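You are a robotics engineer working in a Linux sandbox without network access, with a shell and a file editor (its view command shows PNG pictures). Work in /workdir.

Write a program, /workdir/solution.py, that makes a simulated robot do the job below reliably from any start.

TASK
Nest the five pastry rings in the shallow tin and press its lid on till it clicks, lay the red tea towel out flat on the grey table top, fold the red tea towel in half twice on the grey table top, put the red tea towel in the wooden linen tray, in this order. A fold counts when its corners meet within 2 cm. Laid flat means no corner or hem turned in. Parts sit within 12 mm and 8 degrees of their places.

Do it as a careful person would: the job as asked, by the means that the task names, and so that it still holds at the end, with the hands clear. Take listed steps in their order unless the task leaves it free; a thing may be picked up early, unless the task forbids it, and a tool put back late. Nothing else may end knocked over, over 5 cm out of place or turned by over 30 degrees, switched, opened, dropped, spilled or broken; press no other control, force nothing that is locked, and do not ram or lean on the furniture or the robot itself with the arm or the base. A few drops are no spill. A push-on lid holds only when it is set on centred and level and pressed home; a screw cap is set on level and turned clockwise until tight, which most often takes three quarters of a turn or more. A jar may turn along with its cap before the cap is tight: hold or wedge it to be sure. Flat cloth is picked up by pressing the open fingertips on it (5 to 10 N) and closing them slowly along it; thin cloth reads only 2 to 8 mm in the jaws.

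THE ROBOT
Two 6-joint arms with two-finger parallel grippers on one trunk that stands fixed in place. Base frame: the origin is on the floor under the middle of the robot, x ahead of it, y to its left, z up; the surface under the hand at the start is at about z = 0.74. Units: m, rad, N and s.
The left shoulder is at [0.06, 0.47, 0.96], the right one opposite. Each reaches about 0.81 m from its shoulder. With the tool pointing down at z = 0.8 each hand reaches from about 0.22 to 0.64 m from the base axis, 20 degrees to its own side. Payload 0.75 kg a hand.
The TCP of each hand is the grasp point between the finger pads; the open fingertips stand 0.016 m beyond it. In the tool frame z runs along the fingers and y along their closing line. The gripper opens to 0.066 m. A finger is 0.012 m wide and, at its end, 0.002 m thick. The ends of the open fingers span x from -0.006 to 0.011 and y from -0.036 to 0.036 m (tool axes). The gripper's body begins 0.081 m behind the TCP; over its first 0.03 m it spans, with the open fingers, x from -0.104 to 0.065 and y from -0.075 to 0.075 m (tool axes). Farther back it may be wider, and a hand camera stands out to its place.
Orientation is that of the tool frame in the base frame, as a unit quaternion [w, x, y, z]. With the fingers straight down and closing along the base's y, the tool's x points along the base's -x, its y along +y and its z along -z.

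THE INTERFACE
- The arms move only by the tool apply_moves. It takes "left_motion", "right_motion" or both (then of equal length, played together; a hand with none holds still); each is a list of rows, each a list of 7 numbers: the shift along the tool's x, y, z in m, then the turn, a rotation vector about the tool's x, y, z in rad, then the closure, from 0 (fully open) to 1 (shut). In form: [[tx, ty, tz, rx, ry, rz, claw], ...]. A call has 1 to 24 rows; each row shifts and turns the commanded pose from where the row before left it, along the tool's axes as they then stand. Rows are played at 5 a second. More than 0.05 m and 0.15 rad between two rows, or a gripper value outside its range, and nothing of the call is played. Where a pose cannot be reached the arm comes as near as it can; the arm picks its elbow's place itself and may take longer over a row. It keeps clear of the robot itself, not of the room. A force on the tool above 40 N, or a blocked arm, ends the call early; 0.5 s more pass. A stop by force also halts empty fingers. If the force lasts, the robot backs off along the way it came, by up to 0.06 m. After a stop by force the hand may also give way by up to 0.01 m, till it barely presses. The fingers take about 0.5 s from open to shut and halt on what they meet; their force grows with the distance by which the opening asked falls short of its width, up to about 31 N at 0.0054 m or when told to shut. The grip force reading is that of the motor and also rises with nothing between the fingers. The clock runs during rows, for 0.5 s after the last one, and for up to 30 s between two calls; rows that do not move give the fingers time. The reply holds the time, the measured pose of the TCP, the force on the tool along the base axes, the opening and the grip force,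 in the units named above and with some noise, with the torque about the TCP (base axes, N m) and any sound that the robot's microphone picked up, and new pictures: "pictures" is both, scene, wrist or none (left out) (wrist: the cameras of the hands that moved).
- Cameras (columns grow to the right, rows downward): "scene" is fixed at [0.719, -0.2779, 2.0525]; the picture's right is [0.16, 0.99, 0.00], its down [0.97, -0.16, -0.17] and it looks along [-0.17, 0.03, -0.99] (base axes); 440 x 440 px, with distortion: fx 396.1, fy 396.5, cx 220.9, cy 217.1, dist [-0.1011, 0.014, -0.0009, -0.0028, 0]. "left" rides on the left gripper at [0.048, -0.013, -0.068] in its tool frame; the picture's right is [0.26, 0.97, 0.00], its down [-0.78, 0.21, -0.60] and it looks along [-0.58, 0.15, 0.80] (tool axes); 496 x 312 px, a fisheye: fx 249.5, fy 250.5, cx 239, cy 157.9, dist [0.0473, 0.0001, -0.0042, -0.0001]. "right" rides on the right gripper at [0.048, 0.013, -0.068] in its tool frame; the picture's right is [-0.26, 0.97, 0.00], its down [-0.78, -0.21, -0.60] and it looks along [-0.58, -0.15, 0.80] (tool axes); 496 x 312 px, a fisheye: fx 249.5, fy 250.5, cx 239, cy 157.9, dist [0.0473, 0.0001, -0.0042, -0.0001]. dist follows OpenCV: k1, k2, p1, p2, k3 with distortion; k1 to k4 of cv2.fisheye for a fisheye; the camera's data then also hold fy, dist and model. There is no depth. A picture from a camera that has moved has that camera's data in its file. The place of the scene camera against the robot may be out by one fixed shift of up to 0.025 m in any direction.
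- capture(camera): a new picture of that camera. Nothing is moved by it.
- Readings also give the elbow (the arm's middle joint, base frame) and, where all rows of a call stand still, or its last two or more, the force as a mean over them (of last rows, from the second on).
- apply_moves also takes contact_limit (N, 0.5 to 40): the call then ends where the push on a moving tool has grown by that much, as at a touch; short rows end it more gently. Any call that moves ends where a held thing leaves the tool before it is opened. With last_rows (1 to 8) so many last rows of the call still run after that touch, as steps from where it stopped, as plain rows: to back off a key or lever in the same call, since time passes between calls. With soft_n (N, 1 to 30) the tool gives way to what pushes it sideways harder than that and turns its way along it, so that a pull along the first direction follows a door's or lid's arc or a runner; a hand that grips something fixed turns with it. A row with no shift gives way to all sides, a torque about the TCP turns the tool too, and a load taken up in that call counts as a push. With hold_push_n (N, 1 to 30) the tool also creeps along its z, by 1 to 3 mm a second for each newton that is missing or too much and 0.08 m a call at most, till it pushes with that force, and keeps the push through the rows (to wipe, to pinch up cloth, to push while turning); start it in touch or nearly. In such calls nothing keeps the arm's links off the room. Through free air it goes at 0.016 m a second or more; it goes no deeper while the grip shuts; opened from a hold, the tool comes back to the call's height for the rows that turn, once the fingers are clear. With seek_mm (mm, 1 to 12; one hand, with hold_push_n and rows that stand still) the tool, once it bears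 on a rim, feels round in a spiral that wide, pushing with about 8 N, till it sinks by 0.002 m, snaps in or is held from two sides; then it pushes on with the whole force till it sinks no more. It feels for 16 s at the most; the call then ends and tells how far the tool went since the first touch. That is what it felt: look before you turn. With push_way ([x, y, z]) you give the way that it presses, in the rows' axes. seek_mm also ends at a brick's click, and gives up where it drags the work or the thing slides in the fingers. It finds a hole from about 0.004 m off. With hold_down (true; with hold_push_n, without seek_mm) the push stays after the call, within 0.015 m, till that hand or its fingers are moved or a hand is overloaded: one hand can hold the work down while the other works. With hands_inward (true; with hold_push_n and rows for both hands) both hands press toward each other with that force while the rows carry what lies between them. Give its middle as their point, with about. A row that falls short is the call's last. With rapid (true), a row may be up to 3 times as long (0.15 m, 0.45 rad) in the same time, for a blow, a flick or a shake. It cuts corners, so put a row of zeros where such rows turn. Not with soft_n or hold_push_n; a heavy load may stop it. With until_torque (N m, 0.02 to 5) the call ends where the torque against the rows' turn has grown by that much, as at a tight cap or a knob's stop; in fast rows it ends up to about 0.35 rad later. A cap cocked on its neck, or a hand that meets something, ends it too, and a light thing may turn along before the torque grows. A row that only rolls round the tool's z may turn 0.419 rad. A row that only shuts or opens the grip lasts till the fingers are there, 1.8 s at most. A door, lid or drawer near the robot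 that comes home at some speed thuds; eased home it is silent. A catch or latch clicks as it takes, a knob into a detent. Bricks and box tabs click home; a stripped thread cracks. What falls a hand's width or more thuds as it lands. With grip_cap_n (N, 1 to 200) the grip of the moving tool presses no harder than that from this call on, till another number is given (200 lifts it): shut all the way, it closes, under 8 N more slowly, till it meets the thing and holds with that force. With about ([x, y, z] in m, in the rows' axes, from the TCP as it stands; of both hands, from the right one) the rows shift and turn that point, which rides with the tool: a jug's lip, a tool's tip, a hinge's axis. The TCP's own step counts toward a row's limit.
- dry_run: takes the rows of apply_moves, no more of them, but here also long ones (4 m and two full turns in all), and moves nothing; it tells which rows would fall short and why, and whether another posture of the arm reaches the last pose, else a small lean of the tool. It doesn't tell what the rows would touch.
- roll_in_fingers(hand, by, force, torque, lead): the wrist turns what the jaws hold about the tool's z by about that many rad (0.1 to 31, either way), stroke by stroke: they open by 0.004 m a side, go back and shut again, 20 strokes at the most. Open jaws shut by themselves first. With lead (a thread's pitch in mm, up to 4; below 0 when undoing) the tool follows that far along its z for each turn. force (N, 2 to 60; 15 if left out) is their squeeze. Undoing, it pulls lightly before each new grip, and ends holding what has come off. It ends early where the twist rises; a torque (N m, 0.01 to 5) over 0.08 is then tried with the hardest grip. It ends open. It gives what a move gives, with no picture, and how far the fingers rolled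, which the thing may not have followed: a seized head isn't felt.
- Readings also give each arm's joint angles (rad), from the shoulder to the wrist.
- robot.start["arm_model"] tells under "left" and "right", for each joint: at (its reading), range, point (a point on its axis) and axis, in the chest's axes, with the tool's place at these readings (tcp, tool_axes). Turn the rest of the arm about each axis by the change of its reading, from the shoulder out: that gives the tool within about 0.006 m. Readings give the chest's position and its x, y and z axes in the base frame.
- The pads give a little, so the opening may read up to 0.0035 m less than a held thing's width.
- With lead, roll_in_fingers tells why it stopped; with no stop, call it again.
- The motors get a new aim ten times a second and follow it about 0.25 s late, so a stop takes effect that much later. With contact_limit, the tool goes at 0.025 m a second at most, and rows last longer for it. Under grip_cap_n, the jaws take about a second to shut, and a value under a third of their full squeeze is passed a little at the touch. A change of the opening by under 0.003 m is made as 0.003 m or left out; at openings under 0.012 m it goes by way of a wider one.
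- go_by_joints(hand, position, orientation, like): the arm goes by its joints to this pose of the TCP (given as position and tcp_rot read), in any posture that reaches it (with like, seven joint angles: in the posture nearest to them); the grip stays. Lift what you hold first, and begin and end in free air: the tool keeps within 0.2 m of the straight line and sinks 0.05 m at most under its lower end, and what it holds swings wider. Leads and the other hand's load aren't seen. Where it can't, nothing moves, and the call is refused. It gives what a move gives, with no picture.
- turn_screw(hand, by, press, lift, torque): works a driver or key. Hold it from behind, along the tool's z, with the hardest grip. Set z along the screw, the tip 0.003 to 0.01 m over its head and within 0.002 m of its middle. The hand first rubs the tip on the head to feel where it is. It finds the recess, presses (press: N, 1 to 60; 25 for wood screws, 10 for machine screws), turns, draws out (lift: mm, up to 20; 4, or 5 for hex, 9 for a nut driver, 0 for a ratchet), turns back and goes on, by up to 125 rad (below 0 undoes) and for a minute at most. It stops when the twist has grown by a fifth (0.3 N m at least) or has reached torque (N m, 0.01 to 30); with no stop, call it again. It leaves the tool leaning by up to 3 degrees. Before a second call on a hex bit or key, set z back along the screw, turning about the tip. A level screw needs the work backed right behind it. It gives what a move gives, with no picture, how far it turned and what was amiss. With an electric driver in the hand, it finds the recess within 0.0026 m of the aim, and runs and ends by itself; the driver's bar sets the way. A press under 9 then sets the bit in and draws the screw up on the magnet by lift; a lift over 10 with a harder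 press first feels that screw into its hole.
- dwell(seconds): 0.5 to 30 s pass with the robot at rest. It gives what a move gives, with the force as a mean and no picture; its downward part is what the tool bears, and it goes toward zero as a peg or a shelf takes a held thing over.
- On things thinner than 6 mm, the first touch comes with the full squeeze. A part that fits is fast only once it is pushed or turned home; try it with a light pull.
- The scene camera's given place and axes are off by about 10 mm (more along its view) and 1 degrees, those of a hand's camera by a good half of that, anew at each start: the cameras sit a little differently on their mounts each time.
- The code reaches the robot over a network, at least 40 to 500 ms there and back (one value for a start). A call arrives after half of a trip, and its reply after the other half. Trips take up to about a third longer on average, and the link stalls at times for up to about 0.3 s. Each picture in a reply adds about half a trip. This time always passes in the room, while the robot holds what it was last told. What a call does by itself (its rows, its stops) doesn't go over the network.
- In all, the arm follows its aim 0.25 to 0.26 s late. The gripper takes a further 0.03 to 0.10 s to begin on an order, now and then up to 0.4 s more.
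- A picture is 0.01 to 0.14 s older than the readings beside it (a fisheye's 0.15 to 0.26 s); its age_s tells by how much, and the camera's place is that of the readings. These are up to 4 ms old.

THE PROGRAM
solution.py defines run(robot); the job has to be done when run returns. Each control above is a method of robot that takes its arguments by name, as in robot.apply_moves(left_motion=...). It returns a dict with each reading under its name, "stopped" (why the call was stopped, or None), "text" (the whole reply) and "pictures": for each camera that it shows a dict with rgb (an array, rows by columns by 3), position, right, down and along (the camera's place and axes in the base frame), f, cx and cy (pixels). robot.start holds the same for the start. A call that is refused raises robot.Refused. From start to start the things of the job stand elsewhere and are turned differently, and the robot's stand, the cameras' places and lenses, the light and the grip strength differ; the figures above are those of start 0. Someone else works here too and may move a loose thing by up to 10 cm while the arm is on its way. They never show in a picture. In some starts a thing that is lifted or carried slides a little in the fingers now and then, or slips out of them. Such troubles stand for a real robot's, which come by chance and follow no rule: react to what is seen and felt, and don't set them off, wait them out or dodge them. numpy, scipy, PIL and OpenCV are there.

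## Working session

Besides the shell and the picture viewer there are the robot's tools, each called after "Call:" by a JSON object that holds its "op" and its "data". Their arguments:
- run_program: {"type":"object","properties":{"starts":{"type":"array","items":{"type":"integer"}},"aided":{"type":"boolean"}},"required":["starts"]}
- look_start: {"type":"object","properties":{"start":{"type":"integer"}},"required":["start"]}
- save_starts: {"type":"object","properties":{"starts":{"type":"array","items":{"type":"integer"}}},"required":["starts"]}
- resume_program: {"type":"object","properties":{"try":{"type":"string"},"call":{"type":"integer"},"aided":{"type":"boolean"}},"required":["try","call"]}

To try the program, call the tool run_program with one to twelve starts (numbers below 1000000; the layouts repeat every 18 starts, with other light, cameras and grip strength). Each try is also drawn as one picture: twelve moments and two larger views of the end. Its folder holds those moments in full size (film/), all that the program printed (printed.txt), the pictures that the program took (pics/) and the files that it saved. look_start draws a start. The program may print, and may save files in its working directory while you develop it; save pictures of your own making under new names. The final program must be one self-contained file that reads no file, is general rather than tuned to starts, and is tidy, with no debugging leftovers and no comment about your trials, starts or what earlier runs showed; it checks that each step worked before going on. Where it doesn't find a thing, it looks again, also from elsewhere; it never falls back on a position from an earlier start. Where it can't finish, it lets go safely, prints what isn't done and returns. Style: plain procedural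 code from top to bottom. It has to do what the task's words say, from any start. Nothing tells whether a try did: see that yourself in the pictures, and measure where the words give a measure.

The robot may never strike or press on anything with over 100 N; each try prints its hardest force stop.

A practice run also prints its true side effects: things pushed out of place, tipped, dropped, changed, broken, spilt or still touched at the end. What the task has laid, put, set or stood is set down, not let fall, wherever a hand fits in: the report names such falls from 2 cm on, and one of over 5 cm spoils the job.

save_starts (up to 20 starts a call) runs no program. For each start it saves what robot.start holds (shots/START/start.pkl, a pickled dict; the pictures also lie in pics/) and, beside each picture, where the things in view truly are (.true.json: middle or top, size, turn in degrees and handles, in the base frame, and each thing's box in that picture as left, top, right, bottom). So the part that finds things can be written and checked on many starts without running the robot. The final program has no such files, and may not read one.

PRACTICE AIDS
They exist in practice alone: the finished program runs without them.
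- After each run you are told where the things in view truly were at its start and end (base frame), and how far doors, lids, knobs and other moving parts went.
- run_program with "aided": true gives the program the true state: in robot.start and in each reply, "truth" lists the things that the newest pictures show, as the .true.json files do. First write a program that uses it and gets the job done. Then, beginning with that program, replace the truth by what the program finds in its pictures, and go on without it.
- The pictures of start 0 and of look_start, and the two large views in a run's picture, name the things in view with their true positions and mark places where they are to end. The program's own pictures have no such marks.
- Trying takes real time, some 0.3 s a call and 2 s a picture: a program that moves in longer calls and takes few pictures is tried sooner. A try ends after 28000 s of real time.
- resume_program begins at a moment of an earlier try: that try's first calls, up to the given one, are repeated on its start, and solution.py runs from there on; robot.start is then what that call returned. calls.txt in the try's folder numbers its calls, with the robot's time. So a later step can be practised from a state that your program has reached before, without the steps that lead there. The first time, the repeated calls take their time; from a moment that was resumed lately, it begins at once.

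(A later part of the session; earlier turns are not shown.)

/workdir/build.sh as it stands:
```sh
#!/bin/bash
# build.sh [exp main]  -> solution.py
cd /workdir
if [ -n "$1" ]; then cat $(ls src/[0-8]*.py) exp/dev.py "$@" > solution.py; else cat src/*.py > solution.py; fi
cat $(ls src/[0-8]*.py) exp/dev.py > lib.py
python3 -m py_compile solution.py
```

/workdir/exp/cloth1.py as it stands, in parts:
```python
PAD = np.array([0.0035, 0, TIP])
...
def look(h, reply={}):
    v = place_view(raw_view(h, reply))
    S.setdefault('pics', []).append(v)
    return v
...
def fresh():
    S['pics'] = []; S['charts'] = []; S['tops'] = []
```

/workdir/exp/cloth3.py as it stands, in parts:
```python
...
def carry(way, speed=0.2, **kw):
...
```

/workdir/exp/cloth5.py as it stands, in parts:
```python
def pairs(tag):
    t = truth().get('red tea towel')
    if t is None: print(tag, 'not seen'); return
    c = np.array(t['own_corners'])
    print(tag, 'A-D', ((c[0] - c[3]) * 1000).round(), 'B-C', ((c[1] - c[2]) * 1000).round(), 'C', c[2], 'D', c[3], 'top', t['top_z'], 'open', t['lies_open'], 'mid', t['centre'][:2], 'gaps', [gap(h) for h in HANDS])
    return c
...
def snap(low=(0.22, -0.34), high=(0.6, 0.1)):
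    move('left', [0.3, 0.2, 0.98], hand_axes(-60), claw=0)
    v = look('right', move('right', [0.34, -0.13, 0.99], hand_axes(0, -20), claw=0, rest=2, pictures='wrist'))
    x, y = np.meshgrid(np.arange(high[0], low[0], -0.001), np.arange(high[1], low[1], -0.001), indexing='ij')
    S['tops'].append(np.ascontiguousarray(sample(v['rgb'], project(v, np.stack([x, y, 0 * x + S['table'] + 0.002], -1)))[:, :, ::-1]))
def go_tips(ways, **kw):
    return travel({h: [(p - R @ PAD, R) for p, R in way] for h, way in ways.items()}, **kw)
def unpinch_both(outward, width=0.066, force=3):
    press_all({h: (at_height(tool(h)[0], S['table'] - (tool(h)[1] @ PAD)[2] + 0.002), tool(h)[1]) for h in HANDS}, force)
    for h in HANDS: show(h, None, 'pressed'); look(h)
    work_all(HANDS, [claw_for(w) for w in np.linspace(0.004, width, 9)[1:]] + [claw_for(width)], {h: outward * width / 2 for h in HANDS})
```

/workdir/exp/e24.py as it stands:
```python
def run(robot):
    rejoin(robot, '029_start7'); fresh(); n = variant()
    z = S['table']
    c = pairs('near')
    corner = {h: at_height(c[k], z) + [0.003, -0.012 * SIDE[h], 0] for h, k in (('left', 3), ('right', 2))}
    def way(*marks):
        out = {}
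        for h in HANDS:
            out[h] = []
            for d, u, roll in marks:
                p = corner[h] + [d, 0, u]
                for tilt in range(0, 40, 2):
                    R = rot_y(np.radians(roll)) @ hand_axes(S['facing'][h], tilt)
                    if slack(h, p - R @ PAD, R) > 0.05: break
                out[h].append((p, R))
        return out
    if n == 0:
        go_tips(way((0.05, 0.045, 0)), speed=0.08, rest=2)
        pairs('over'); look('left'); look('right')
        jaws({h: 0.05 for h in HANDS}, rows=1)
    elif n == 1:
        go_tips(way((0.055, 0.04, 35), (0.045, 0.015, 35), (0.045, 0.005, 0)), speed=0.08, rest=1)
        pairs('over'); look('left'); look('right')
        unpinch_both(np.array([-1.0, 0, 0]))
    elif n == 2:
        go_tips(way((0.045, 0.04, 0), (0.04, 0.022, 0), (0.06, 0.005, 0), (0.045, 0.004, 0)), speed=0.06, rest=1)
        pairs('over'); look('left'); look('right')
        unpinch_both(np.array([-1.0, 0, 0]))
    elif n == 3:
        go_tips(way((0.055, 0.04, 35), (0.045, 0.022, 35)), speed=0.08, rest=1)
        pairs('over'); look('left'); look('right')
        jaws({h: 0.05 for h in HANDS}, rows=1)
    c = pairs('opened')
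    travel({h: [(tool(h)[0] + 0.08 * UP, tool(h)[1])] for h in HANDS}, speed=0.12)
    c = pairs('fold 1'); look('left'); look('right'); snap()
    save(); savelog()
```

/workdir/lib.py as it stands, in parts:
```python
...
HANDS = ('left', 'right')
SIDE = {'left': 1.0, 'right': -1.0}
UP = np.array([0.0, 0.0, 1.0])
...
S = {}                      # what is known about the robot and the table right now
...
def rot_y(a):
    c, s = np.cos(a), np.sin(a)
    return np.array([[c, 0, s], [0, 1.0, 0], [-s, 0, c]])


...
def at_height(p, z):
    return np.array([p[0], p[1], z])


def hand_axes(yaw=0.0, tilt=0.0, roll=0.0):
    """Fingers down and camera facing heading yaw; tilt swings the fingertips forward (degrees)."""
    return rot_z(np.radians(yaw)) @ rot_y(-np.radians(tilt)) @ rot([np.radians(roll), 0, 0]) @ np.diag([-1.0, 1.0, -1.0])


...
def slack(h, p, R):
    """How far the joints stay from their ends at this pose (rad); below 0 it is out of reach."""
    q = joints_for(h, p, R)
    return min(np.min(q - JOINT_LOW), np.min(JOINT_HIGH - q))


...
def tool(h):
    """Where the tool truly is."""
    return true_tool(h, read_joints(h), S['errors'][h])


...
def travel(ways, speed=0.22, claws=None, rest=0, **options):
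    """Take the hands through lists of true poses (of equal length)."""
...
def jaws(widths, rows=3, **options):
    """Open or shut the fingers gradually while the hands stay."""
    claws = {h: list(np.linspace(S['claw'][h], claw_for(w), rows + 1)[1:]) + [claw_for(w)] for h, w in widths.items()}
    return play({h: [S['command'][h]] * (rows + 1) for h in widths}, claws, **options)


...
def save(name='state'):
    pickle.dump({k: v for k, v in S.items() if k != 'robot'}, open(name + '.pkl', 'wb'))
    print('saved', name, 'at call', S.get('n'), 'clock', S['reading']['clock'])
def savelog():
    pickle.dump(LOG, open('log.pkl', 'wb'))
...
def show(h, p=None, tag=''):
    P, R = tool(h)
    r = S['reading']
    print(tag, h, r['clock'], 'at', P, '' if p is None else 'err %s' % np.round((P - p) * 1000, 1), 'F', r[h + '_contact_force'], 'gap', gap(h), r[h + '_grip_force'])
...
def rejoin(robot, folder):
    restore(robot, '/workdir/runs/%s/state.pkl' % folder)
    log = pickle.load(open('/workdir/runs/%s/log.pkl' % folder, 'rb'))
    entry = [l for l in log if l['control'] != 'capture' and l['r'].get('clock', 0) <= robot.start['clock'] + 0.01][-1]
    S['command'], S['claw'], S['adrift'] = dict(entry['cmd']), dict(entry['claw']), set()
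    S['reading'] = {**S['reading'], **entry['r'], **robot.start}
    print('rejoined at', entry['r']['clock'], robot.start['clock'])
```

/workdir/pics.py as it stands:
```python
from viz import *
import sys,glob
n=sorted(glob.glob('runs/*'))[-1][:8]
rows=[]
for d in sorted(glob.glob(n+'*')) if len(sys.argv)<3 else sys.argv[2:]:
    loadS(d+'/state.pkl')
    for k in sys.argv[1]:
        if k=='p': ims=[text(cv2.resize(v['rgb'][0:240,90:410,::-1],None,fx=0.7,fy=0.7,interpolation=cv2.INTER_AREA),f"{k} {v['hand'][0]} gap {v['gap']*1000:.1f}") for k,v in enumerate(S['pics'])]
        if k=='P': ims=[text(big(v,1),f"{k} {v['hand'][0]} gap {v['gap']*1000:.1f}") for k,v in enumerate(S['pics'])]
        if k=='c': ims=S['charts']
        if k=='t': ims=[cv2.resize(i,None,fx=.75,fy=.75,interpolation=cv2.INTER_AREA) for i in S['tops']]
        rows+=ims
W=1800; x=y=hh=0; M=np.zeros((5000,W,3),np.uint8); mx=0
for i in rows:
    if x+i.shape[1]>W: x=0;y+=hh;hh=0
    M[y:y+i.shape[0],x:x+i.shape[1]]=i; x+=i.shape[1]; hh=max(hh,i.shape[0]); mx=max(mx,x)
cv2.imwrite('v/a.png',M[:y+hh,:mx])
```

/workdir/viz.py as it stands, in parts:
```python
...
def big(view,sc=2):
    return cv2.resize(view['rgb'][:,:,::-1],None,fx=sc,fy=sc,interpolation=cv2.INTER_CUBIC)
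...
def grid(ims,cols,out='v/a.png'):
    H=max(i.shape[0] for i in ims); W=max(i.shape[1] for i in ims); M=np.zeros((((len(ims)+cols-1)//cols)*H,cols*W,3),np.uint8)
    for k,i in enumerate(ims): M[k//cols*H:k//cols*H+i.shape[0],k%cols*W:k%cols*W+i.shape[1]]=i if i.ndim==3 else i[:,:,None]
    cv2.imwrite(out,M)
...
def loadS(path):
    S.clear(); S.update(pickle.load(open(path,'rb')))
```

Call:
{"op": "resume_program", "data": {"try": "029_start7", "call": 132, "aided": true}}

```text
start 7: the program ran to its end; ended at 272 s after 13 calls; force stops 0; side effects: none; picture: runs/034_start7/film.png
truly, at the start (base frame, m): shallow tin middle [0.401, 0.094, 0.759], turned -3.0 degrees; purple pastry ring middle [0.465, 0.269, 0.767], turned 14.0 degrees; blue pastry ring middle [0.29, 0.167, 0.767], turned -96.0 degrees; green pastry ring middle [0.25, 0.262, 0.767], turned -18.0 degrees; yellow pastry ring middle [0.323, 0.269, 0.767], turned -131.0 degrees; red pastry ring middle [0.487, 0.156, 0.767], turned 73.0 degrees; deep tin lid middle [0.595, 0.187, 0.775], turned 37.0 degrees; red tea towel middle [0.437, -0.121, 0.757], its own corners [[0.315, -0.047, 0.77], [0.35, -0.241, 0.741], [0.578, -0.209, 0.755], [0.561, -0.054, 0.741]], 25% lying open; grey table top top [0.598, -0.123, 0.74], turned -90.0 degrees; linen tray top [0.422, -0.475, 0.746], turned -81.0 degrees; pastry board middle [0.378, 0.187, 0.746], turned -90.0 degrees; wooden coaster middle [0.614, 0.172, 0.744], turned -68.0 degrees; wooden linen tray middle [0.422, -0.475, 0.757], turned -81.0 degrees; blue washing tub middle [0.632, 0.391, 0.772], turned -90.0 degrees
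truly, at the end (base frame, m): shallow tin middle [0.401, 0.094, 0.759], turned -3.0 degrees; purple pastry ring middle [0.465, 0.269, 0.767], turned 14.0 degrees; blue pastry ring middle [0.29, 0.167, 0.767], turned -96.0 degrees; green pastry ring middle [0.25, 0.262, 0.767], turned -18.0 degrees; yellow pastry ring middle [0.323, 0.269, 0.767], turned -131.0 degrees; red pastry ring middle [0.487, 0.156, 0.767], turned 73.0 degrees; deep tin lid middle [0.595, 0.187, 0.775], turned 37.0 degrees; red tea towel middle [0.388, -0.125, 0.745], its own corners [[0.297, 0.051, 0.744], [0.285, -0.294, 0.743], [0.265, -0.293, 0.741], [0.282, 0.058, 0.743]], 49% lying open; grey table top top [0.598, -0.123, 0.74], turned -90.0 degrees; linen tray top [0.422, -0.475, 0.746], turned -81.0 degrees; pastry board middle [0.378, 0.187, 0.746], turned -90.0 degrees; wooden coaster middle [0.614, 0.172, 0.744], turned -68.0 degrees; wooden linen tray middle [0.422, -0.475, 0.757], turned -81.0 degrees; blue washing tub middle [0.632, 0.391, 0.772], turned -90.0 degrees
```

Call:
{"op": "resume_program", "data": {"try": "029_start7", "call": 132, "aided": true}}

```text
start 7: the program ran to its end; ended at 277 s after 16 calls; force stops 0; side effects: none; picture: runs/035_start7/film.png
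truly, at the start (base frame, m): shallow tin middle [0.401, 0.094, 0.759], turned -3.0 degrees; purple pastry ring middle [0.465, 0.269, 0.767], turned 14.0 degrees; blue pastry ring middle [0.29, 0.167, 0.767], turned -96.0 degrees; green pastry ring middle [0.25, 0.262, 0.767], turned -18.0 degrees; yellow pastry ring middle [0.323, 0.269, 0.767], turned -131.0 degrees; red pastry ring middle [0.487, 0.156, 0.767], turned 73.0 degrees; deep tin lid middle [0.595, 0.187, 0.775], turned 37.0 degrees; red tea towel middle [0.437, -0.121, 0.757], its own corners [[0.315, -0.047, 0.77], [0.35, -0.241, 0.741], [0.578, -0.209, 0.755], [0.561, -0.054, 0.741]], 25% lying open; grey table top top [0.598, -0.123, 0.74], turned -90.0 degrees; linen tray top [0.422, -0.475, 0.746], turned -81.0 degrees; pastry board middle [0.378, 0.187, 0.746], turned -90.0 degrees; wooden coaster middle [0.614, 0.172, 0.744], turned -68.0 degrees; wooden linen tray middle [0.422, -0.475, 0.757], turned -81.0 degrees; blue washing tub middle [0.632, 0.391, 0.772], turned -90.0 degrees
truly, at the end (base frame, m): shallow tin middle [0.401, 0.094, 0.759], turned -3.0 degrees; purple pastry ring middle [0.465, 0.269, 0.767], turned 14.0 degrees; blue pastry ring middle [0.29, 0.167, 0.767], turned -96.0 degrees; green pastry ring middle [0.25, 0.262, 0.767], turned -18.0 degrees; yellow pastry ring middle [0.323, 0.269, 0.767], turned -131.0 degrees; red pastry ring middle [0.487, 0.156, 0.767], turned 73.0 degrees; deep tin lid middle [0.595, 0.187, 0.775], turned 37.0 degrees; red tea towel middle [0.35, -0.117, 0.744], its own corners [[0.254, 0.05, 0.744], [0.237, -0.292, 0.743], [0.243, -0.294, 0.741], [0.221, 0.047, 0.742]], 49% lying open; grey table top top [0.598, -0.123, 0.74], turned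 -90.0 degrees; linen tray top [0.422, -0.475, 0.746], turned -81.0 degrees; pastry board middle [0.378, 0.187, 0.746], turned -90.0 degrees; wooden coaster middle [0.614, 0.172, 0.744], turned -68.0 degrees; wooden linen tray middle [0.422, -0.475, 0.757], turned -81.0 degrees; blue washing tub middle [0.632, 0.391, 0.772], turned -90.0 degrees
```

Call:
{"op": "resume_program", "data": {"try": "029_start7", "call": 132, "aided": true}}

```text
start 7: the program ran to its end; ended at 277 s after 16 calls; force stops 0; side effects: none; picture: runs/036_start7/film.png
truly, at the start (base frame, m): shallow tin middle [0.401, 0.094, 0.759], turned -3.0 degrees; purple pastry ring middle [0.465, 0.269, 0.767], turned 14.0 degrees; blue pastry ring middle [0.29, 0.167, 0.767], turned -96.0 degrees; green pastry ring middle [0.25, 0.262, 0.767], turned -18.0 degrees; yellow pastry ring middle [0.323, 0.269, 0.767], turned -131.0 degrees; red pastry ring middle [0.487, 0.156, 0.767], turned 73.0 degrees; deep tin lid middle [0.595, 0.187, 0.775], turned 37.0 degrees; red tea towel middle [0.437, -0.121, 0.757], its own corners [[0.315, -0.047, 0.77], [0.35, -0.241, 0.741], [0.578, -0.209, 0.755], [0.561, -0.054, 0.741]], 25% lying open; grey table top top [0.598, -0.123, 0.74], turned -90.0 degrees; linen tray top [0.422, -0.475, 0.746], turned -81.0 degrees; pastry board middle [0.378, 0.187, 0.746], turned -90.0 degrees; wooden coaster middle [0.614, 0.172, 0.744], turned -68.0 degrees; wooden linen tray middle [0.422, -0.475, 0.757], turned -81.0 degrees; blue washing tub middle [0.632, 0.391, 0.772], turned -90.0 degrees
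truly, at the end (base frame, m): shallow tin middle [0.401, 0.094, 0.759], turned -3.0 degrees; purple pastry ring middle [0.465, 0.269, 0.767], turned 14.0 degrees; blue pastry ring middle [0.29, 0.167, 0.767], turned -96.0 degrees; green pastry ring middle [0.25, 0.262, 0.767], turned -18.0 degrees; yellow pastry ring middle [0.323, 0.269, 0.767], turned -131.0 degrees; red pastry ring middle [0.487, 0.156, 0.767], turned 73.0 degrees; deep tin lid middle [0.595, 0.187, 0.775], turned 37.0 degrees; red tea towel middle [0.363, -0.12, 0.743], its own corners [[0.258, 0.057, 0.742], [0.234, -0.289, 0.743], [0.229, -0.284, 0.741], [0.265, 0.066, 0.744]], 50% lying open; grey table top top [0.598, -0.123, 0.74], turned -90.0 degrees; linen tray top [0.422, -0.475, 0.746], turned -81.0 degrees; pastry board middle [0.378, 0.187, 0.746], turned -90.0 degrees; wooden coaster middle [0.614, 0.172, 0.744], turned -68.0 degrees; wooden linen tray middle [0.422, -0.475, 0.757], turned -81.0 degrees; blue washing tub middle [0.632, 0.391, 0.772], turned -90.0 degrees
```

Call:
{"op": "resume_program", "data": {"try": "029_start7", "call": 132, "aided": true}}

```text
start 7: the program ran to its end; ended at 272 s after 13 calls; force stops 0; side effects: none; picture: runs/037_start7/film.png
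truly, at the start (base frame, m): shallow tin middle [0.401, 0.094, 0.759], turned -3.0 degrees; purple pastry ring middle [0.465, 0.269, 0.767], turned 14.0 degrees; blue pastry ring middle [0.29, 0.167, 0.767], turned -96.0 degrees; green pastry ring middle [0.25, 0.262, 0.767], turned -18.0 degrees; yellow pastry ring middle [0.323, 0.269, 0.767], turned -131.0 degrees; red pastry ring middle [0.487, 0.156, 0.767], turned 73.0 degrees; deep tin lid middle [0.595, 0.187, 0.775], turned 37.0 degrees; red tea towel middle [0.437, -0.121, 0.757], its own corners [[0.315, -0.047, 0.77], [0.35, -0.241, 0.741], [0.578, -0.209, 0.755], [0.561, -0.054, 0.741]], 25% lying open; grey table top top [0.598, -0.123, 0.74], turned -90.0 degrees; linen tray top [0.422, -0.475, 0.746], turned -81.0 degrees; pastry board middle [0.378, 0.187, 0.746], turned -90.0 degrees; wooden coaster middle [0.614, 0.172, 0.744], turned -68.0 degrees; wooden linen tray middle [0.422, -0.475, 0.757], turned -81.0 degrees; blue washing tub middle [0.632, 0.391, 0.772], turned -90.0 degrees
truly, at the end (base frame, m): shallow tin middle [0.401, 0.094, 0.759], turned -3.0 degrees; purple pastry ring middle [0.465, 0.269, 0.767], turned 14.0 degrees; blue pastry ring middle [0.29, 0.167, 0.767], turned -96.0 degrees; green pastry ring middle [0.25, 0.262, 0.767], turned -18.0 degrees; yellow pastry ring middle [0.323, 0.269, 0.767], turned -131.0 degrees; red pastry ring middle [0.487, 0.156, 0.767], turned 73.0 degrees; deep tin lid middle [0.595, 0.187, 0.775], turned 37.0 degrees; red tea towel middle [0.388, -0.125, 0.745], its own corners [[0.301, 0.054, 0.747], [0.282, -0.293, 0.744], [0.265, -0.293, 0.741], [0.283, 0.059, 0.743]], 49% lying open; grey table top top [0.598, -0.123, 0.74],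 turned -90.0 degrees; linen tray top [0.422, -0.475, 0.746], turned -81.0 degrees; pastry board middle [0.378, 0.187, 0.746], turned -90.0 degrees; wooden coaster middle [0.614, 0.172, 0.744], turned -68.0 degrees; wooden linen tray middle [0.422, -0.475, 0.757], turned -81.0 degrees; blue washing tub middle [0.632, 0.391, 0.772], turned -90.0 degrees
```

```bash
cd /workdir && for d in runs/03[4-7]*; do grep -v "rejoin\|saved\|near" $d/out.txt | cut -c1-220; done; python3 pics.py t runs/03[4-7]*
```

```text
[253.1] variant 0
[256.4] over A-D [46. -4. 23.] B-C [33. -3. 28.] C [ 0.266 -0.294  0.741] D [0.282 0.058 0.743] top 0.798 open 0.49 mid [0.39, -0.125] gaps [0.0023, 0.0023]
[259.9] opened A-D [15. -7.  1.] B-C [20. -1.  2.] C [ 0.265 -0.293  0.741] D [0.282 0.058 0.743] top 0.778 open 0.49 mid [0.388, -0.125] gaps [0.0504, 0.05]
[262.7] fold 1 A-D [15. -7.  1.] B-C [20. -1.  2.] C [ 0.265 -0.293  0.741] D [0.282 0.058 0.743] top 0.778 open 0.49 mid [0.388, -0.125] gaps [0.0504, 0.05]
[253.1] variant 1
[258.1] over A-D [35.  5.  3.] B-C [17.  0.  2.] C [ 0.273 -0.295  0.741] D [0.276 0.042 0.742] top 0.773 open 0.48 mid [0.388, -0.124] gaps [0.0023, 0.0022]
[261.5] pressed left 261.5 at [0.3308 0.0408 0.7648]  F [-4.2, 7.4, 7.5] gap 0.0023 19.2
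[261.5] pressed right 261.5 at [ 0.3168 -0.276   0.7625]  F [-3.1, -2.3, 9.6] gap 0.0022 25.0
[265.3] opened A-D [35.  4.  0.] B-C [-5.  1.  1.] C [ 0.244 -0.291  0.74 ] D [0.222 0.045 0.742] top 0.772 open 0.48 mid [0.353, -0.117] gaps [0.0653, 0.065]
[268.1] fold 1 A-D [33.  3.  2.] B-C [-6.  2.  2.] C [ 0.243 -0.294  0.741] D [0.221 0.047 0.742] top 0.773 open 0.49 mid [0.35, -0.117] gaps [0.0659, 0.0659]
[253.1] variant 2
[257.9] over A-D [38. -9.  0.] B-C [27. -5.  1.] C [ 0.264 -0.288  0.741] D [0.277 0.058 0.742] top 0.768 open 0.49 mid [0.389, -0.119] gaps [0.0023, 0.0023]
[261.3] pressed left 261.3 at [0.3326 0.0401 0.7641]  F [-3.4, 5.0, 6.0] gap 0.0023 19.2
[261.3] pressed right 261.3 at [ 0.3153 -0.2757  0.7617]  F [-4.0, -2.7, 8.6] gap 0.0023 25.0
[265.1] opened A-D [ -5. -11.   1.] B-C [ 5. -4.  3.] C [ 0.229 -0.285  0.741] D [0.266 0.062 0.741] top 0.763 open 0.5 mid [0.364, -0.121] gaps [0.0655, 0.0652]
[268.0] fold 1 A-D [-7. -9. -2.] B-C [ 5. -5.  2.] C [ 0.229 -0.284  0.741] D [0.265 0.066 0.744] top 0.761 open 0.5 mid [0.363, -0.12] gaps [0.0655, 0.0659]
[253.1] variant 3
[256.9] over A-D [35. -5.  3.] B-C [25. -2.  7.] C [ 0.266 -0.293  0.741] D [0.282 0.059 0.743] top 0.775 open 0.49 mid [0.389, -0.125] gaps [0.0023, 0.0022]
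[260.0] opened A-D [18. -5.  4.] B-C [16.  0.  3.] C [ 0.267 -0.294  0.741] D [0.285 0.059 0.743] top 0.777 open 0.49 mid [0.388, -0.125] gaps [0.0495, 0.0495]
[262.9] fold 1 A-D [18. -5.  4.] B-C [17.  0.  3.] C [ 0.265 -0.293  0.741] D [0.283 0.059 0.743] top 0.777 open 0.49 mid [0.388, -0.125] gaps [0.0502, 0.05]
```

View /workdir/v/a.png

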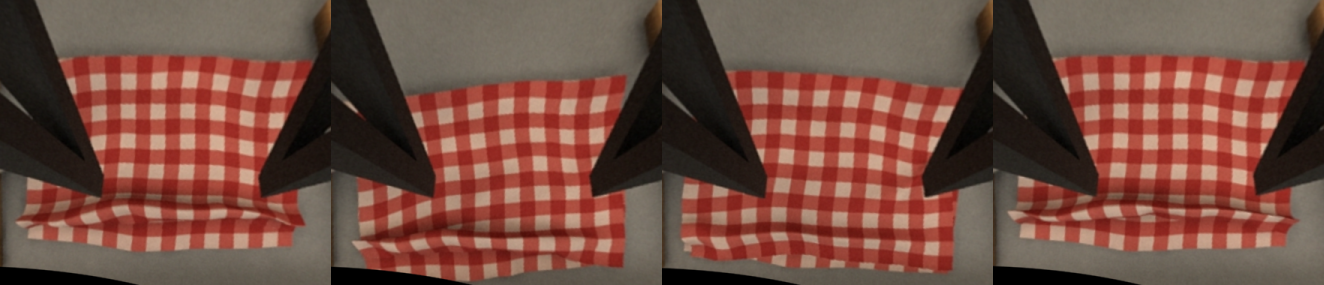

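```bash
cd /workdir && cat > t36.py <<'E'
from viz import *
ims=[]
for d,ks in (('034',(0,2,3)),('029',(6,8,9))):
    loadS('runs/%s_start7/state.pkl'%d)
    for k in ks: ims.append(big(S['pics'][k],1.6)[:330,100:700])
grid(ims,3)
E
python3 t36.py
```

```text
(no output)
```

View /workdir/v/a.png

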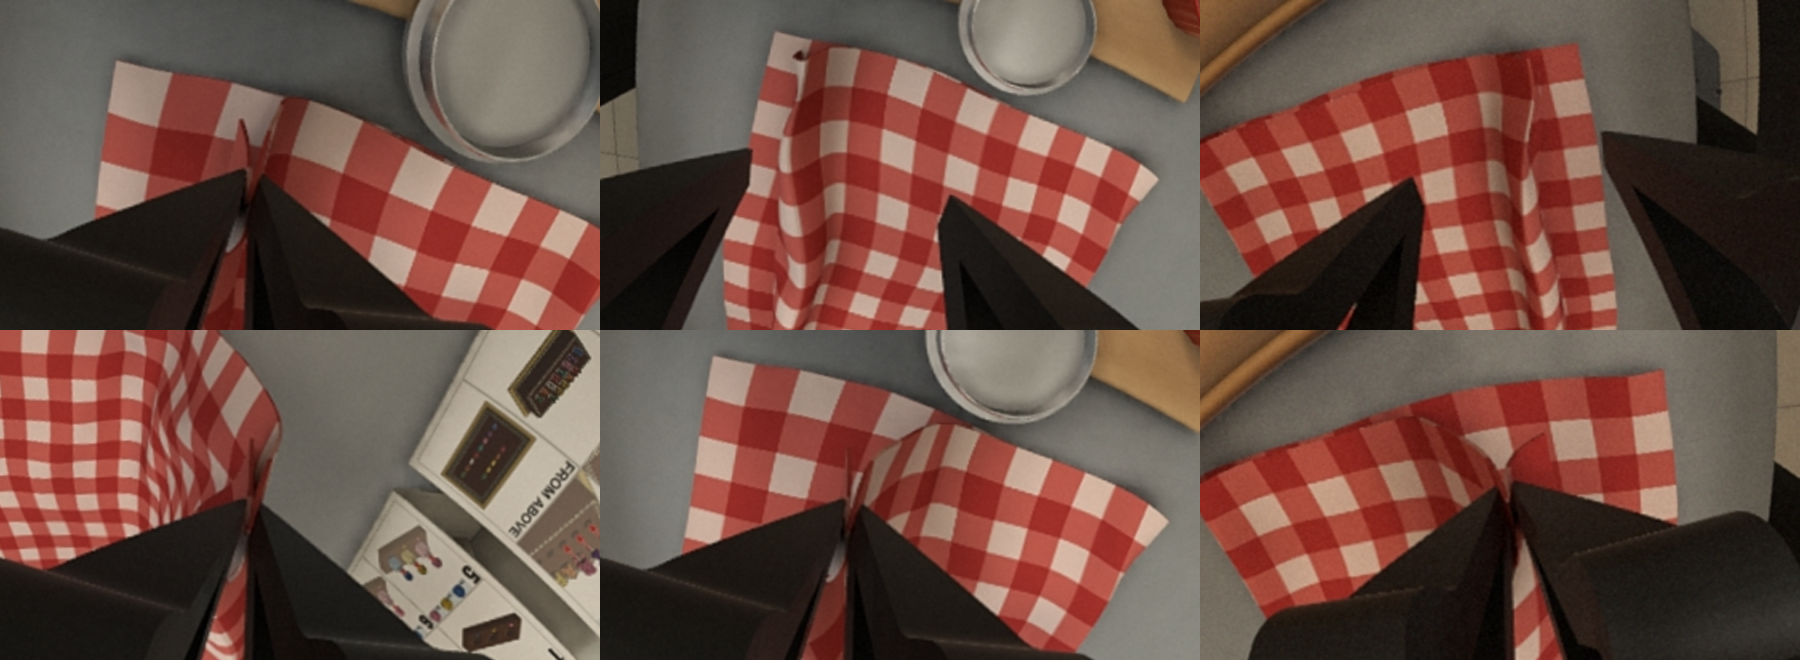

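```bash
cd /workdir
python3 - <<'E'
s=open('/workdir/exp/e24.py').read()
a=s.index("    if n == 0:"); b=s.index("    c = pairs('opened')")
s=s[:a]+'''    if n == 0:
        go_tips(way((0.03, 0.05, 0), (0.012, 0.035, 0), (0.012, 0.022, 0), (0.032, 0.004, 0)), speed=0.06, rest=1)
    elif n == 1:
        go_tips(way((0.02, 0.05, 0), (-0.005, 0.035, 0), (-0.005, 0.022, 0), (0.03, 0.004, 0)), speed=0.06, rest=1)
    pairs('over'); look('left'); look('right')
    for h in HANDS: show(h)
    jaws({h: 0.03 for h in HANDS}, rows=2)
'''+s[b:]
open('/workdir/exp/e24.py','w').write(s)
E
echo 0 > variant; ./build.sh exp/cloth[1-5].py exp/view.py exp/e24.py
cat > exp/e25.py <<'E'
def run(robot):
    rejoin(robot, '024_start7'); fresh()
    z = S['table'] = 0.742; y = -0.12; S['lean'] = 0
    half = 0.161
    def way(*marks):
        out = {h: [] for h in HANDS}
        for x, u, roll in marks:
            for h in HANDS:
                p = np.array([x, y + half * SIDE[h], z + u])
                for tilt in range(0, 60, 2):
                    R = rot_y(-np.radians(roll)) @ hand_axes(-90, tilt * SIDE[h])
                    if slack(h, p - R @ PAD, R) > 0.05: break
                out[h].append((p, R))
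        return out
    for r0, r1, u in ((30, 0, 0.004), (30, 40, 0.006), (30, 0, 0.004), (30, 40, 0.006)):
        go_tips(way((0.45, 0.2, 30), (0.56, 0.29, r0)), rest=6)
        pairs('hang')
        go_tips(way((0.53, 0.25, r0), (0.47, 0.17, r0), (0.36, 0.04, r1)), speed=0.2)
        pairs('nearly')
        go_tips(way((0.345, u, r1)), speed=0.08)
        pairs('down %d' % r1)
        go_tips(way((0.29, u, r1)), speed=0.08)
        pairs('dragged')
    jaws({h: 0.03 for h in HANDS}, rows=2)
    travel({h: [(tool(h)[0] + 0.08 * UP, tool(h)[1])] for h in HANDS}, speed=0.12)
    c = pairs('fold 1'); look('left'); look('right'); snap()
    save(); savelog()
E
```

```text
(no output)
```

Call:
{"op": "resume_program", "data": {"try": "029_start7", "call": 132, "aided": true}}

```text
start 7: the program ran to its end; ended at 283 s after 13 calls; force stops 0; side effects: none; picture: runs/038_start7/film.png
truly, at the start (base frame, m): shallow tin middle [0.401, 0.094, 0.759], turned -3.0 degrees; purple pastry ring middle [0.465, 0.269, 0.767], turned 14.0 degrees; blue pastry ring middle [0.29, 0.167, 0.767], turned -96.0 degrees; green pastry ring middle [0.25, 0.262, 0.767], turned -18.0 degrees; yellow pastry ring middle [0.323, 0.269, 0.767], turned -131.0 degrees; red pastry ring middle [0.487, 0.156, 0.767], turned 73.0 degrees; deep tin lid middle [0.595, 0.187, 0.775], turned 37.0 degrees; red tea towel middle [0.437, -0.121, 0.757], its own corners [[0.315, -0.047, 0.77], [0.35, -0.241, 0.741], [0.578, -0.209, 0.755], [0.561, -0.054, 0.741]], 25% lying open; grey table top top [0.598, -0.123, 0.74], turned -90.0 degrees; linen tray top [0.422, -0.475, 0.746], turned -81.0 degrees; pastry board middle [0.378, 0.187, 0.746], turned -90.0 degrees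; wooden coaster middle [0.614, 0.172, 0.744], turned -68.0 degrees; wooden linen tray middle [0.422, -0.475, 0.757], turned -81.0 degrees; blue washing tub middle [0.632, 0.391, 0.772], turned -90.0 degrees
truly, at the end (base frame, m): shallow tin middle [0.401, 0.094, 0.759], turned -3.0 degrees; purple pastry ring middle [0.465, 0.269, 0.767], turned 14.0 degrees; blue pastry ring middle [0.29, 0.167, 0.767], turned -96.0 degrees; green pastry ring middle [0.25, 0.262, 0.767], turned -18.0 degrees; yellow pastry ring middle [0.323, 0.269, 0.767], turned -131.0 degrees; red pastry ring middle [0.487, 0.156, 0.767], turned 73.0 degrees; deep tin lid middle [0.595, 0.187, 0.775], turned 37.0 degrees; red tea towel middle [0.38, -0.125, 0.743], its own corners [[0.286, 0.055, 0.743], [0.254, -0.291, 0.742], [0.268, -0.292, 0.741], [0.285, 0.059, 0.741]], 47% lying open; grey table top top [0.598, -0.123, 0.74], turned -90.0 degrees; linen tray top [0.422, -0.475, 0.746], turned -81.0 degrees; pastry board middle [0.378, 0.187, 0.746], turned -90.0 degrees; wooden coaster middle [0.614, 0.172, 0.744], turned -68.0 degrees; wooden linen tray middle [0.422, -0.475, 0.757], turned -81.0 degrees; blue washing tub middle [0.632, 0.391, 0.772], turned -90.0 degrees
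```

Call:
{"op": "resume_program", "data": {"try": "029_start7", "call": 132, "aided": true}}

```text
start 7: the program ran to its end; ended at 275 s after 13 calls; force stops 0; side effects: none; picture: runs/039_start7/film.png
truly, at the start (base frame, m): shallow tin middle [0.401, 0.094, 0.759], turned -3.0 degrees; purple pastry ring middle [0.465, 0.269, 0.767], turned 14.0 degrees; blue pastry ring middle [0.29, 0.167, 0.767], turned -96.0 degrees; green pastry ring middle [0.25, 0.262, 0.767], turned -18.0 degrees; yellow pastry ring middle [0.323, 0.269, 0.767], turned -131.0 degrees; red pastry ring middle [0.487, 0.156, 0.767], turned 73.0 degrees; deep tin lid middle [0.595, 0.187, 0.775], turned 37.0 degrees; red tea towel middle [0.437, -0.121, 0.757], its own corners [[0.315, -0.047, 0.77], [0.35, -0.241, 0.741], [0.578, -0.209, 0.755], [0.561, -0.054, 0.741]], 25% lying open; grey table top top [0.598, -0.123, 0.74], turned -90.0 degrees; linen tray top [0.422, -0.475, 0.746], turned -81.0 degrees; pastry board middle [0.378, 0.187, 0.746], turned -90.0 degrees; wooden coaster middle [0.614, 0.172, 0.744], turned -68.0 degrees; wooden linen tray middle [0.422, -0.475, 0.757], turned -81.0 degrees; blue washing tub middle [0.632, 0.391, 0.772], turned -90.0 degrees
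truly, at the end (base frame, m): shallow tin middle [0.401, 0.094, 0.759], turned -3.0 degrees; purple pastry ring middle [0.465, 0.269, 0.767], turned 14.0 degrees; blue pastry ring middle [0.29, 0.167, 0.767], turned -96.0 degrees; green pastry ring middle [0.25, 0.262, 0.767], turned -18.0 degrees; yellow pastry ring middle [0.323, 0.269, 0.767], turned -131.0 degrees; red pastry ring middle [0.487, 0.156, 0.767], turned 73.0 degrees; deep tin lid middle [0.595, 0.187, 0.775], turned 37.0 degrees; red tea towel middle [0.375, -0.127, 0.744], its own corners [[0.256, 0.048, 0.741], [0.25, -0.295, 0.741], [0.273, -0.292, 0.741], [0.294, 0.055, 0.741]], 49% lying open; grey table top top [0.598, -0.123, 0.74], turned -90.0 degrees; linen tray top [0.422, -0.475, 0.746], turned -81.0 degrees; pastry board middle [0.378, 0.187, 0.746], turned -90.0 degrees; wooden coaster middle [0.614, 0.172, 0.744], turned -68.0 degrees; wooden linen tray middle [0.422, -0.475, 0.757], turned -81.0 degrees; blue washing tub middle [0.632, 0.391, 0.772], turned -90.0 degrees
```

```bash
cd /workdir && ./build.sh exp/cloth[1-5].py exp/view.py exp/e25.py
```

```text
(no output)
```

Call:
{"op": "resume_program", "data": {"try": "024_start7", "call": 115, "aided": true}}

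```text
start 7: the program ran to its end; ended at 292 s after 39 calls; force stops 0; side effects: none; picture: runs/040_start7/film.png
truly, at the start (base frame, m): shallow tin middle [0.401, 0.094, 0.759], turned -3.0 degrees; purple pastry ring middle [0.465, 0.269, 0.767], turned 14.0 degrees; blue pastry ring middle [0.29, 0.167, 0.767], turned -96.0 degrees; green pastry ring middle [0.25, 0.262, 0.767], turned -18.0 degrees; yellow pastry ring middle [0.323, 0.269, 0.767], turned -131.0 degrees; red pastry ring middle [0.487, 0.156, 0.767], turned 73.0 degrees; deep tin lid middle [0.595, 0.187, 0.775], turned 37.0 degrees; red tea towel middle [0.437, -0.121, 0.757], its own corners [[0.315, -0.047, 0.77], [0.35, -0.241, 0.741], [0.578, -0.209, 0.755], [0.561, -0.054, 0.741]], 25% lying open; grey table top top [0.598, -0.123, 0.74], turned -90.0 degrees; linen tray top [0.422, -0.475, 0.746], turned -81.0 degrees; pastry board middle [0.378, 0.187, 0.746], turned -90.0 degrees; wooden coaster middle [0.614, 0.172, 0.744], turned -68.0 degrees; wooden linen tray middle [0.422, -0.475, 0.757], turned -81.0 degrees; blue washing tub middle [0.632, 0.391, 0.772], turned -90.0 degrees
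truly, at the end (base frame, m): shallow tin middle [0.401, 0.094, 0.759], turned -3.0 degrees; purple pastry ring middle [0.465, 0.269, 0.767], turned 14.0 degrees; blue pastry ring middle [0.29, 0.167, 0.767], turned -96.0 degrees; green pastry ring middle [0.25, 0.262, 0.767], turned -18.0 degrees; yellow pastry ring middle [0.323, 0.269, 0.767], turned -130.0 degrees; red pastry ring middle [0.487, 0.156, 0.767], turned 73.0 degrees; deep tin lid middle [0.595, 0.187, 0.775], turned 37.0 degrees; red tea towel middle [0.438, -0.129, 0.746], its own corners [[0.516, 0.067, 0.741], [0.561, -0.286, 0.741], [0.562, -0.3, 0.743], [0.542, 0.051, 0.741]], 43% lying open; grey table top top [0.598, -0.123, 0.74], turned -90.0 degrees; linen tray top [0.422, -0.475, 0.746], turned -81.0 degrees; pastry board middle [0.378, 0.187, 0.746], turned -90.0 degrees; wooden coaster middle [0.614, 0.172, 0.744], turned -68.0 degrees; wooden linen tray middle [0.422, -0.475, 0.757], turned -81.0 degrees; blue washing tub middle [0.632, 0.391, 0.772], turned -90.0 degrees
```

```bash
cd /workdir && for d in $(ls -d runs/* | tail -3); do grep -v "rejoin\|saved\| near " $d/out.txt | cut -c1-150; done; python3 pics.py t $(ls -d runs/* | tail -3)
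```

```text
[253.1] variant 0
[257.8] over A-D [13. -5.  1.] B-C [ 4. -1.  3.] C [ 0.271 -0.293  0.741] D [0.29  0.056 0.741] top 0.761 open 0.47 mid [0.381, -0.126] gaps [0.0023, 
[257.8]  left 257.8 at [0.319  0.0419 0.7645]  F [-4.7, 8.8, 5.5] gap 0.0023 19.2
[257.8]  right 257.8 at [ 0.3008 -0.2775  0.7613]  F [-4.4, -1.5, 7.2] gap 0.0023 24.5
[271.5] opened A-D [ 2. -5.  1.] B-C [-15.  -1.   6.] C [ 0.278 -0.293  0.741] D [0.287 0.057 0.741] top 0.761 open 0.47 mid [0.381, -0.126] gaps [0.0
[274.4] fold 1 A-D [ 1. -4.  2.] B-C [-14.   1.   1.] C [ 0.268 -0.292  0.741] D [0.285 0.059 0.741] top 0.761 open 0.47 mid [0.38, -0.125] gaps [0.03
[253.1] variant 1
[258.4] over A-D [-10.  -6.   1.] B-C [-2. -4.  2.] C [ 0.275 -0.291  0.741] D [0.31  0.054 0.741] top 0.774 open 0.45 mid [0.378, -0.127] gaps [0.002
[258.4]  left 258.4 at [0.3166 0.0408 0.7646]  F [-4.7, 8.6, 5.4] gap 0.0023 19.2
[258.4]  right 258.4 at [ 0.2986 -0.2774  0.7613]  F [-6.2, -3.0, 7.8] gap 0.0023 24.5
[262.7] opened A-D [-13.  -4.  -1.] B-C [-24.  -4.   0.] C [ 0.287 -0.293  0.741] D [0.3   0.055 0.742] top 0.77 open 0.46 mid [0.377, -0.127] gaps [0
[265.6] fold 1 A-D [-38.  -7.   0.] B-C [-23.  -3.   0.] C [ 0.273 -0.292  0.741] D [0.294 0.055 0.741] top 0.766 open 0.49 mid [0.375, -0.127] gaps [
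[229.5] hang A-D [-25.  13.  -6.] B-C [-12.   9.  -9.] C [ 0.575 -0.297  0.787] D [0.587 0.053 0.793] top 1.04 open 0.09 mid [0.565, -0.12] gaps [0.00
[233.5] nearly A-D [-34.  18.  -5.] B-C [-12.  15.  -1.] C [ 0.547 -0.306  0.742] D [0.57  0.046 0.746] top 0.798 open 0.48 mid [0.432, -0.121] gaps [
[236.1] down 0 A-D [-36.  18.  -5.] B-C [-13.  15.  -1.] C [ 0.549 -0.302  0.742] D [0.565 0.05  0.746] top 0.768 open 0.5 mid [0.429, -0.118] gaps [0
[239.0] dragged A-D [-37.  17.  -5.] B-C [-13.  15.  -1.] C [ 0.508 -0.29   0.742] D [0.508 0.062 0.746] top 0.769 open 0.5 mid [0.379, -0.112] gaps [
[244.1] hang A-D [-13.  12.  -6.] B-C [-15.   8. -11.] C [ 0.577 -0.296  0.788] D [0.581 0.054 0.793] top 1.039 open 0.08 mid [0.563, -0.12] gaps [0.0
[247.2] a move fell short: out of reach
[247.2] nearly A-D [-8. 15. -1.] B-C [-4. 13. -2.] C [ 0.546 -0.302  0.743] D [0.555 0.05  0.742] top 0.869 open 0.34 mid [0.454, -0.12] gaps [0.0023,
[249.0] a move fell short: out of reach
[249.0] down 40 A-D [-8. 15. -1.] B-C [-4. 13. -2.] C [ 0.546 -0.302  0.743] D [0.555 0.05  0.742] top 0.868 open 0.36 mid [0.453, -0.12] gaps [0.0025
[250.9] a move fell short: out of reach
[250.9] dragged A-D [-9. 15. -1.] B-C [-4. 13. -2.] C [ 0.546 -0.302  0.743] D [0.555 0.05  0.742] top 0.865 open 0.37 mid [0.449, -0.12] gaps [0.0023
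[255.5] hang A-D [-20.  15.  -7.] B-C [-12.   8. -12.] C [ 0.573 -0.281  0.782] D [0.587 0.064 0.81 ] top 1.053 open 0.08 mid [0.56, -0.113] gaps [0.0
[259.4] nearly A-D [-16.  14.   0.] B-C [-4. 13. -2.] C [ 0.551 -0.293  0.743] D [0.543 0.059 0.741] top 0.806 open 0.46 mid [0.428, -0.118] gaps [0.0
[262.1] down 0 A-D [-15.  15.   0.] B-C [-4. 14. -2.] C [ 0.548 -0.296  0.743] D [0.542 0.058 0.741] top 0.773 open 0.47 mid [0.425, -0.118] gaps [0.0
[264.9] dragged A-D [-16.  15.   1.] B-C [-3. 13. -2.] C [ 0.492 -0.3    0.743] D [0.501 0.053 0.741] top 0.773 open 0.47 mid [0.376, -0.118] gaps [0.
[269.9] hang A-D [-15.  13.  -5.] B-C [-15.  10. -11.] C [ 0.575 -0.284  0.781] D [0.583 0.065 0.807] top 1.051 open 0.08 mid [0.56, -0.114] gaps [0.0
[273.0] a move fell short: out of reach
[273.0] nearly A-D [-26.  18.   0.] B-C [ 0. 13. -2.] C [ 0.551 -0.296  0.743] D [0.551 0.054 0.741] top 0.864 open 0.35 mid [0.447, -0.12] gaps [0.00
[274.7] a move fell short: out of reach
[274.7] down 40 A-D [-26.  18.   0.] B-C [ 0. 13. -2.] C [ 0.551 -0.296  0.743] D [0.551 0.054 0.741] top 0.863 open 0.36 mid [0.446, -0.119] gaps [0.
[276.6] a move fell short: out of reach
[276.6] dragged A-D [-25.  18.   0.] B-C [-1. 14. -2.] C [ 0.552 -0.297  0.743] D [0.55  0.054 0.741] top 0.861 open 0.37 mid [0.443, -0.12] gaps [0.0
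[281.8] fold 1 A-D [-26.  16.   0.] B-C [-1. 14. -2.] C [ 0.562 -0.3    0.743] D [0.542 0.051 0.741] top 0.793 open 0.43 mid [0.438, -0.129] gaps [0.0
```

View /workdir/v/a.png

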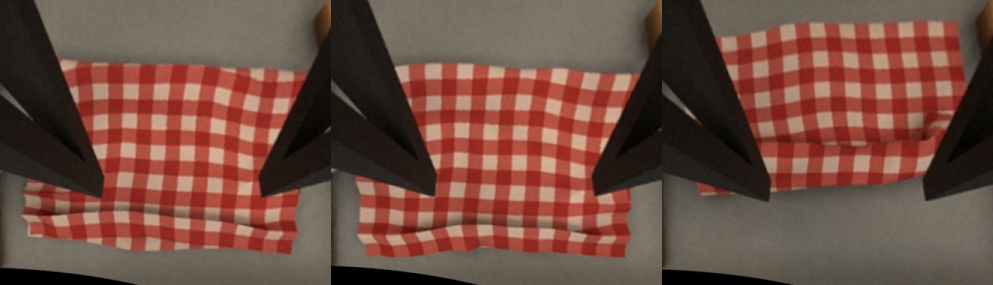

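```bash
cd /workdir
python3 - <<'E'
s=open('/workdir/exp/e24.py').read()
a=s.index("    if n == 0:"); b=s.index("    c = pairs('opened')")
s=s[:a]+'''    marks, width = [([(0.06, 0.04, 40), (0.047, 0.016, 40), (0.053, 0.005, 15), (0.055, 0.0, 0)], 0.034),
                    ([(0.05, 0.04, 0), (0.042, 0.021, 0), (0.056, 0.008, 0), (0.063, 0.0, 0)], 0.034)][n]
    go_tips(way(*marks[:2]), speed=0.06, rest=1)
    pairs('touch'); look('left'); look('right')
    go_tips(way(*marks[2:]), speed=0.06)
    pairs('down')
    unpinch_both(np.array([-1.0, 0, 0]), width, 8)
    for h in HANDS: show(h); look(h)
'''+s[b:]
s=s.replace("at_height(c[k], z) + [0.003, -0.012 * SIDE[h], 0]","at_height(c[k], 0.749) + {'left': [0.001, -0.005, 0], 'right': [0.006, 0.015, -0.002]}[h]")
open('/workdir/exp/e24.py','w').write(s)
E
sed -i 's/S\[.table.\] - (tool(h)\[1\] @ PAD)\[2\] + 0.002/S["table"] - (tool(h)[1] @ PAD)[2] + 0.003/' exp/cloth5.py
echo 0 > variant; ./build.sh exp/cloth[1-5].py exp/view.py exp/e24.py
```

```text
(no output)
```

Call:
{"op": "resume_program", "data": {"try": "029_start7", "call": 132, "aided": true}}

```text
start 7: the program ran to its end; ended at 285 s after 23 calls; force stops 0; side effects: none; picture: runs/041_start7/film.png
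truly, at the start (base frame, m): shallow tin middle [0.401, 0.094, 0.759], turned -3.0 degrees; purple pastry ring middle [0.465, 0.269, 0.767], turned 14.0 degrees; blue pastry ring middle [0.29, 0.167, 0.767], turned -96.0 degrees; green pastry ring middle [0.25, 0.262, 0.767], turned -18.0 degrees; yellow pastry ring middle [0.323, 0.269, 0.767], turned -131.0 degrees; red pastry ring middle [0.487, 0.156, 0.767], turned 73.0 degrees; deep tin lid middle [0.595, 0.187, 0.775], turned 37.0 degrees; red tea towel middle [0.437, -0.121, 0.757], its own corners [[0.315, -0.047, 0.77], [0.35, -0.241, 0.741], [0.578, -0.209, 0.755], [0.561, -0.054, 0.741]], 25% lying open; grey table top top [0.598, -0.123, 0.74], turned -90.0 degrees; linen tray top [0.422, -0.475, 0.746], turned -81.0 degrees; pastry board middle [0.378, 0.187, 0.746], turned -90.0 degrees; wooden coaster middle [0.614, 0.172, 0.744], turned -68.0 degrees; wooden linen tray middle [0.422, -0.475, 0.757], turned -81.0 degrees; blue washing tub middle [0.632, 0.391, 0.772], turned -90.0 degrees
truly, at the end (base frame, m): shallow tin middle [0.401, 0.094, 0.759], turned -3.0 degrees; purple pastry ring middle [0.465, 0.269, 0.767], turned 14.0 degrees; blue pastry ring middle [0.29, 0.167, 0.767], turned -96.0 degrees; green pastry ring middle [0.25, 0.262, 0.767], turned -18.0 degrees; yellow pastry ring middle [0.323, 0.269, 0.767], turned -131.0 degrees; red pastry ring middle [0.487, 0.156, 0.767], turned 73.0 degrees; deep tin lid middle [0.595, 0.187, 0.775], turned 37.0 degrees; red tea towel middle [0.385, -0.116, 0.744], its own corners [[0.294, 0.057, 0.743], [0.275, -0.286, 0.743], [0.281, -0.296, 0.741], [0.258, 0.05, 0.743]], 50% lying open; grey table top top [0.598, -0.123, 0.74],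 turned -90.0 degrees; linen tray top [0.422, -0.475, 0.746], turned -81.0 degrees; pastry board middle [0.378, 0.187, 0.746], turned -90.0 degrees; wooden coaster middle [0.614, 0.172, 0.744], turned -68.0 degrees; wooden linen tray middle [0.422, -0.475, 0.757], turned -81.0 degrees; blue washing tub middle [0.632, 0.391, 0.772], turned -90.0 degrees
```

Call:
{"op": "resume_program", "data": {"try": "029_start7", "call": 132, "aided": true}}

```text
start 7: the program ran to its end; ended at 282 s after 21 calls; force stops 0; side effects: none; picture: runs/042_start7/film.png
truly, at the start (base frame, m): shallow tin middle [0.401, 0.094, 0.759], turned -3.0 degrees; purple pastry ring middle [0.465, 0.269, 0.767], turned 14.0 degrees; blue pastry ring middle [0.29, 0.167, 0.767], turned -96.0 degrees; green pastry ring middle [0.25, 0.262, 0.767], turned -18.0 degrees; yellow pastry ring middle [0.323, 0.269, 0.767], turned -131.0 degrees; red pastry ring middle [0.487, 0.156, 0.767], turned 73.0 degrees; deep tin lid middle [0.595, 0.187, 0.775], turned 37.0 degrees; red tea towel middle [0.437, -0.121, 0.757], its own corners [[0.315, -0.047, 0.77], [0.35, -0.241, 0.741], [0.578, -0.209, 0.755], [0.561, -0.054, 0.741]], 25% lying open; grey table top top [0.598, -0.123, 0.74], turned -90.0 degrees; linen tray top [0.422, -0.475, 0.746], turned -81.0 degrees; pastry board middle [0.378, 0.187, 0.746], turned -90.0 degrees; wooden coaster middle [0.614, 0.172, 0.744], turned -68.0 degrees; wooden linen tray middle [0.422, -0.475, 0.757], turned -81.0 degrees; blue washing tub middle [0.632, 0.391, 0.772], turned -90.0 degrees
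truly, at the end (base frame, m): shallow tin middle [0.401, 0.094, 0.759], turned -3.0 degrees; purple pastry ring middle [0.465, 0.269, 0.767], turned 14.0 degrees; blue pastry ring middle [0.29, 0.167, 0.767], turned -96.0 degrees; green pastry ring middle [0.25, 0.262, 0.767], turned -18.0 degrees; yellow pastry ring middle [0.323, 0.269, 0.767], turned -131.0 degrees; red pastry ring middle [0.487, 0.156, 0.767], turned 73.0 degrees; deep tin lid middle [0.595, 0.187, 0.775], turned 37.0 degrees; red tea towel middle [0.376, -0.12, 0.744], its own corners [[0.303, 0.058, 0.746], [0.281, -0.288, 0.743], [0.254, -0.292, 0.741], [0.259, 0.057, 0.743]], 49% lying open; grey table top top [0.598, -0.123, 0.74], turned -90.0 degrees; linen tray top [0.422, -0.475, 0.746], turned -81.0 degrees; pastry board middle [0.378, 0.187, 0.746], turned -90.0 degrees; wooden coaster middle [0.614, 0.172, 0.744], turned -68.0 degrees; wooden linen tray middle [0.422, -0.475, 0.757], turned -81.0 degrees; blue washing tub middle [0.632, 0.391, 0.772], turned -90.0 degrees
```

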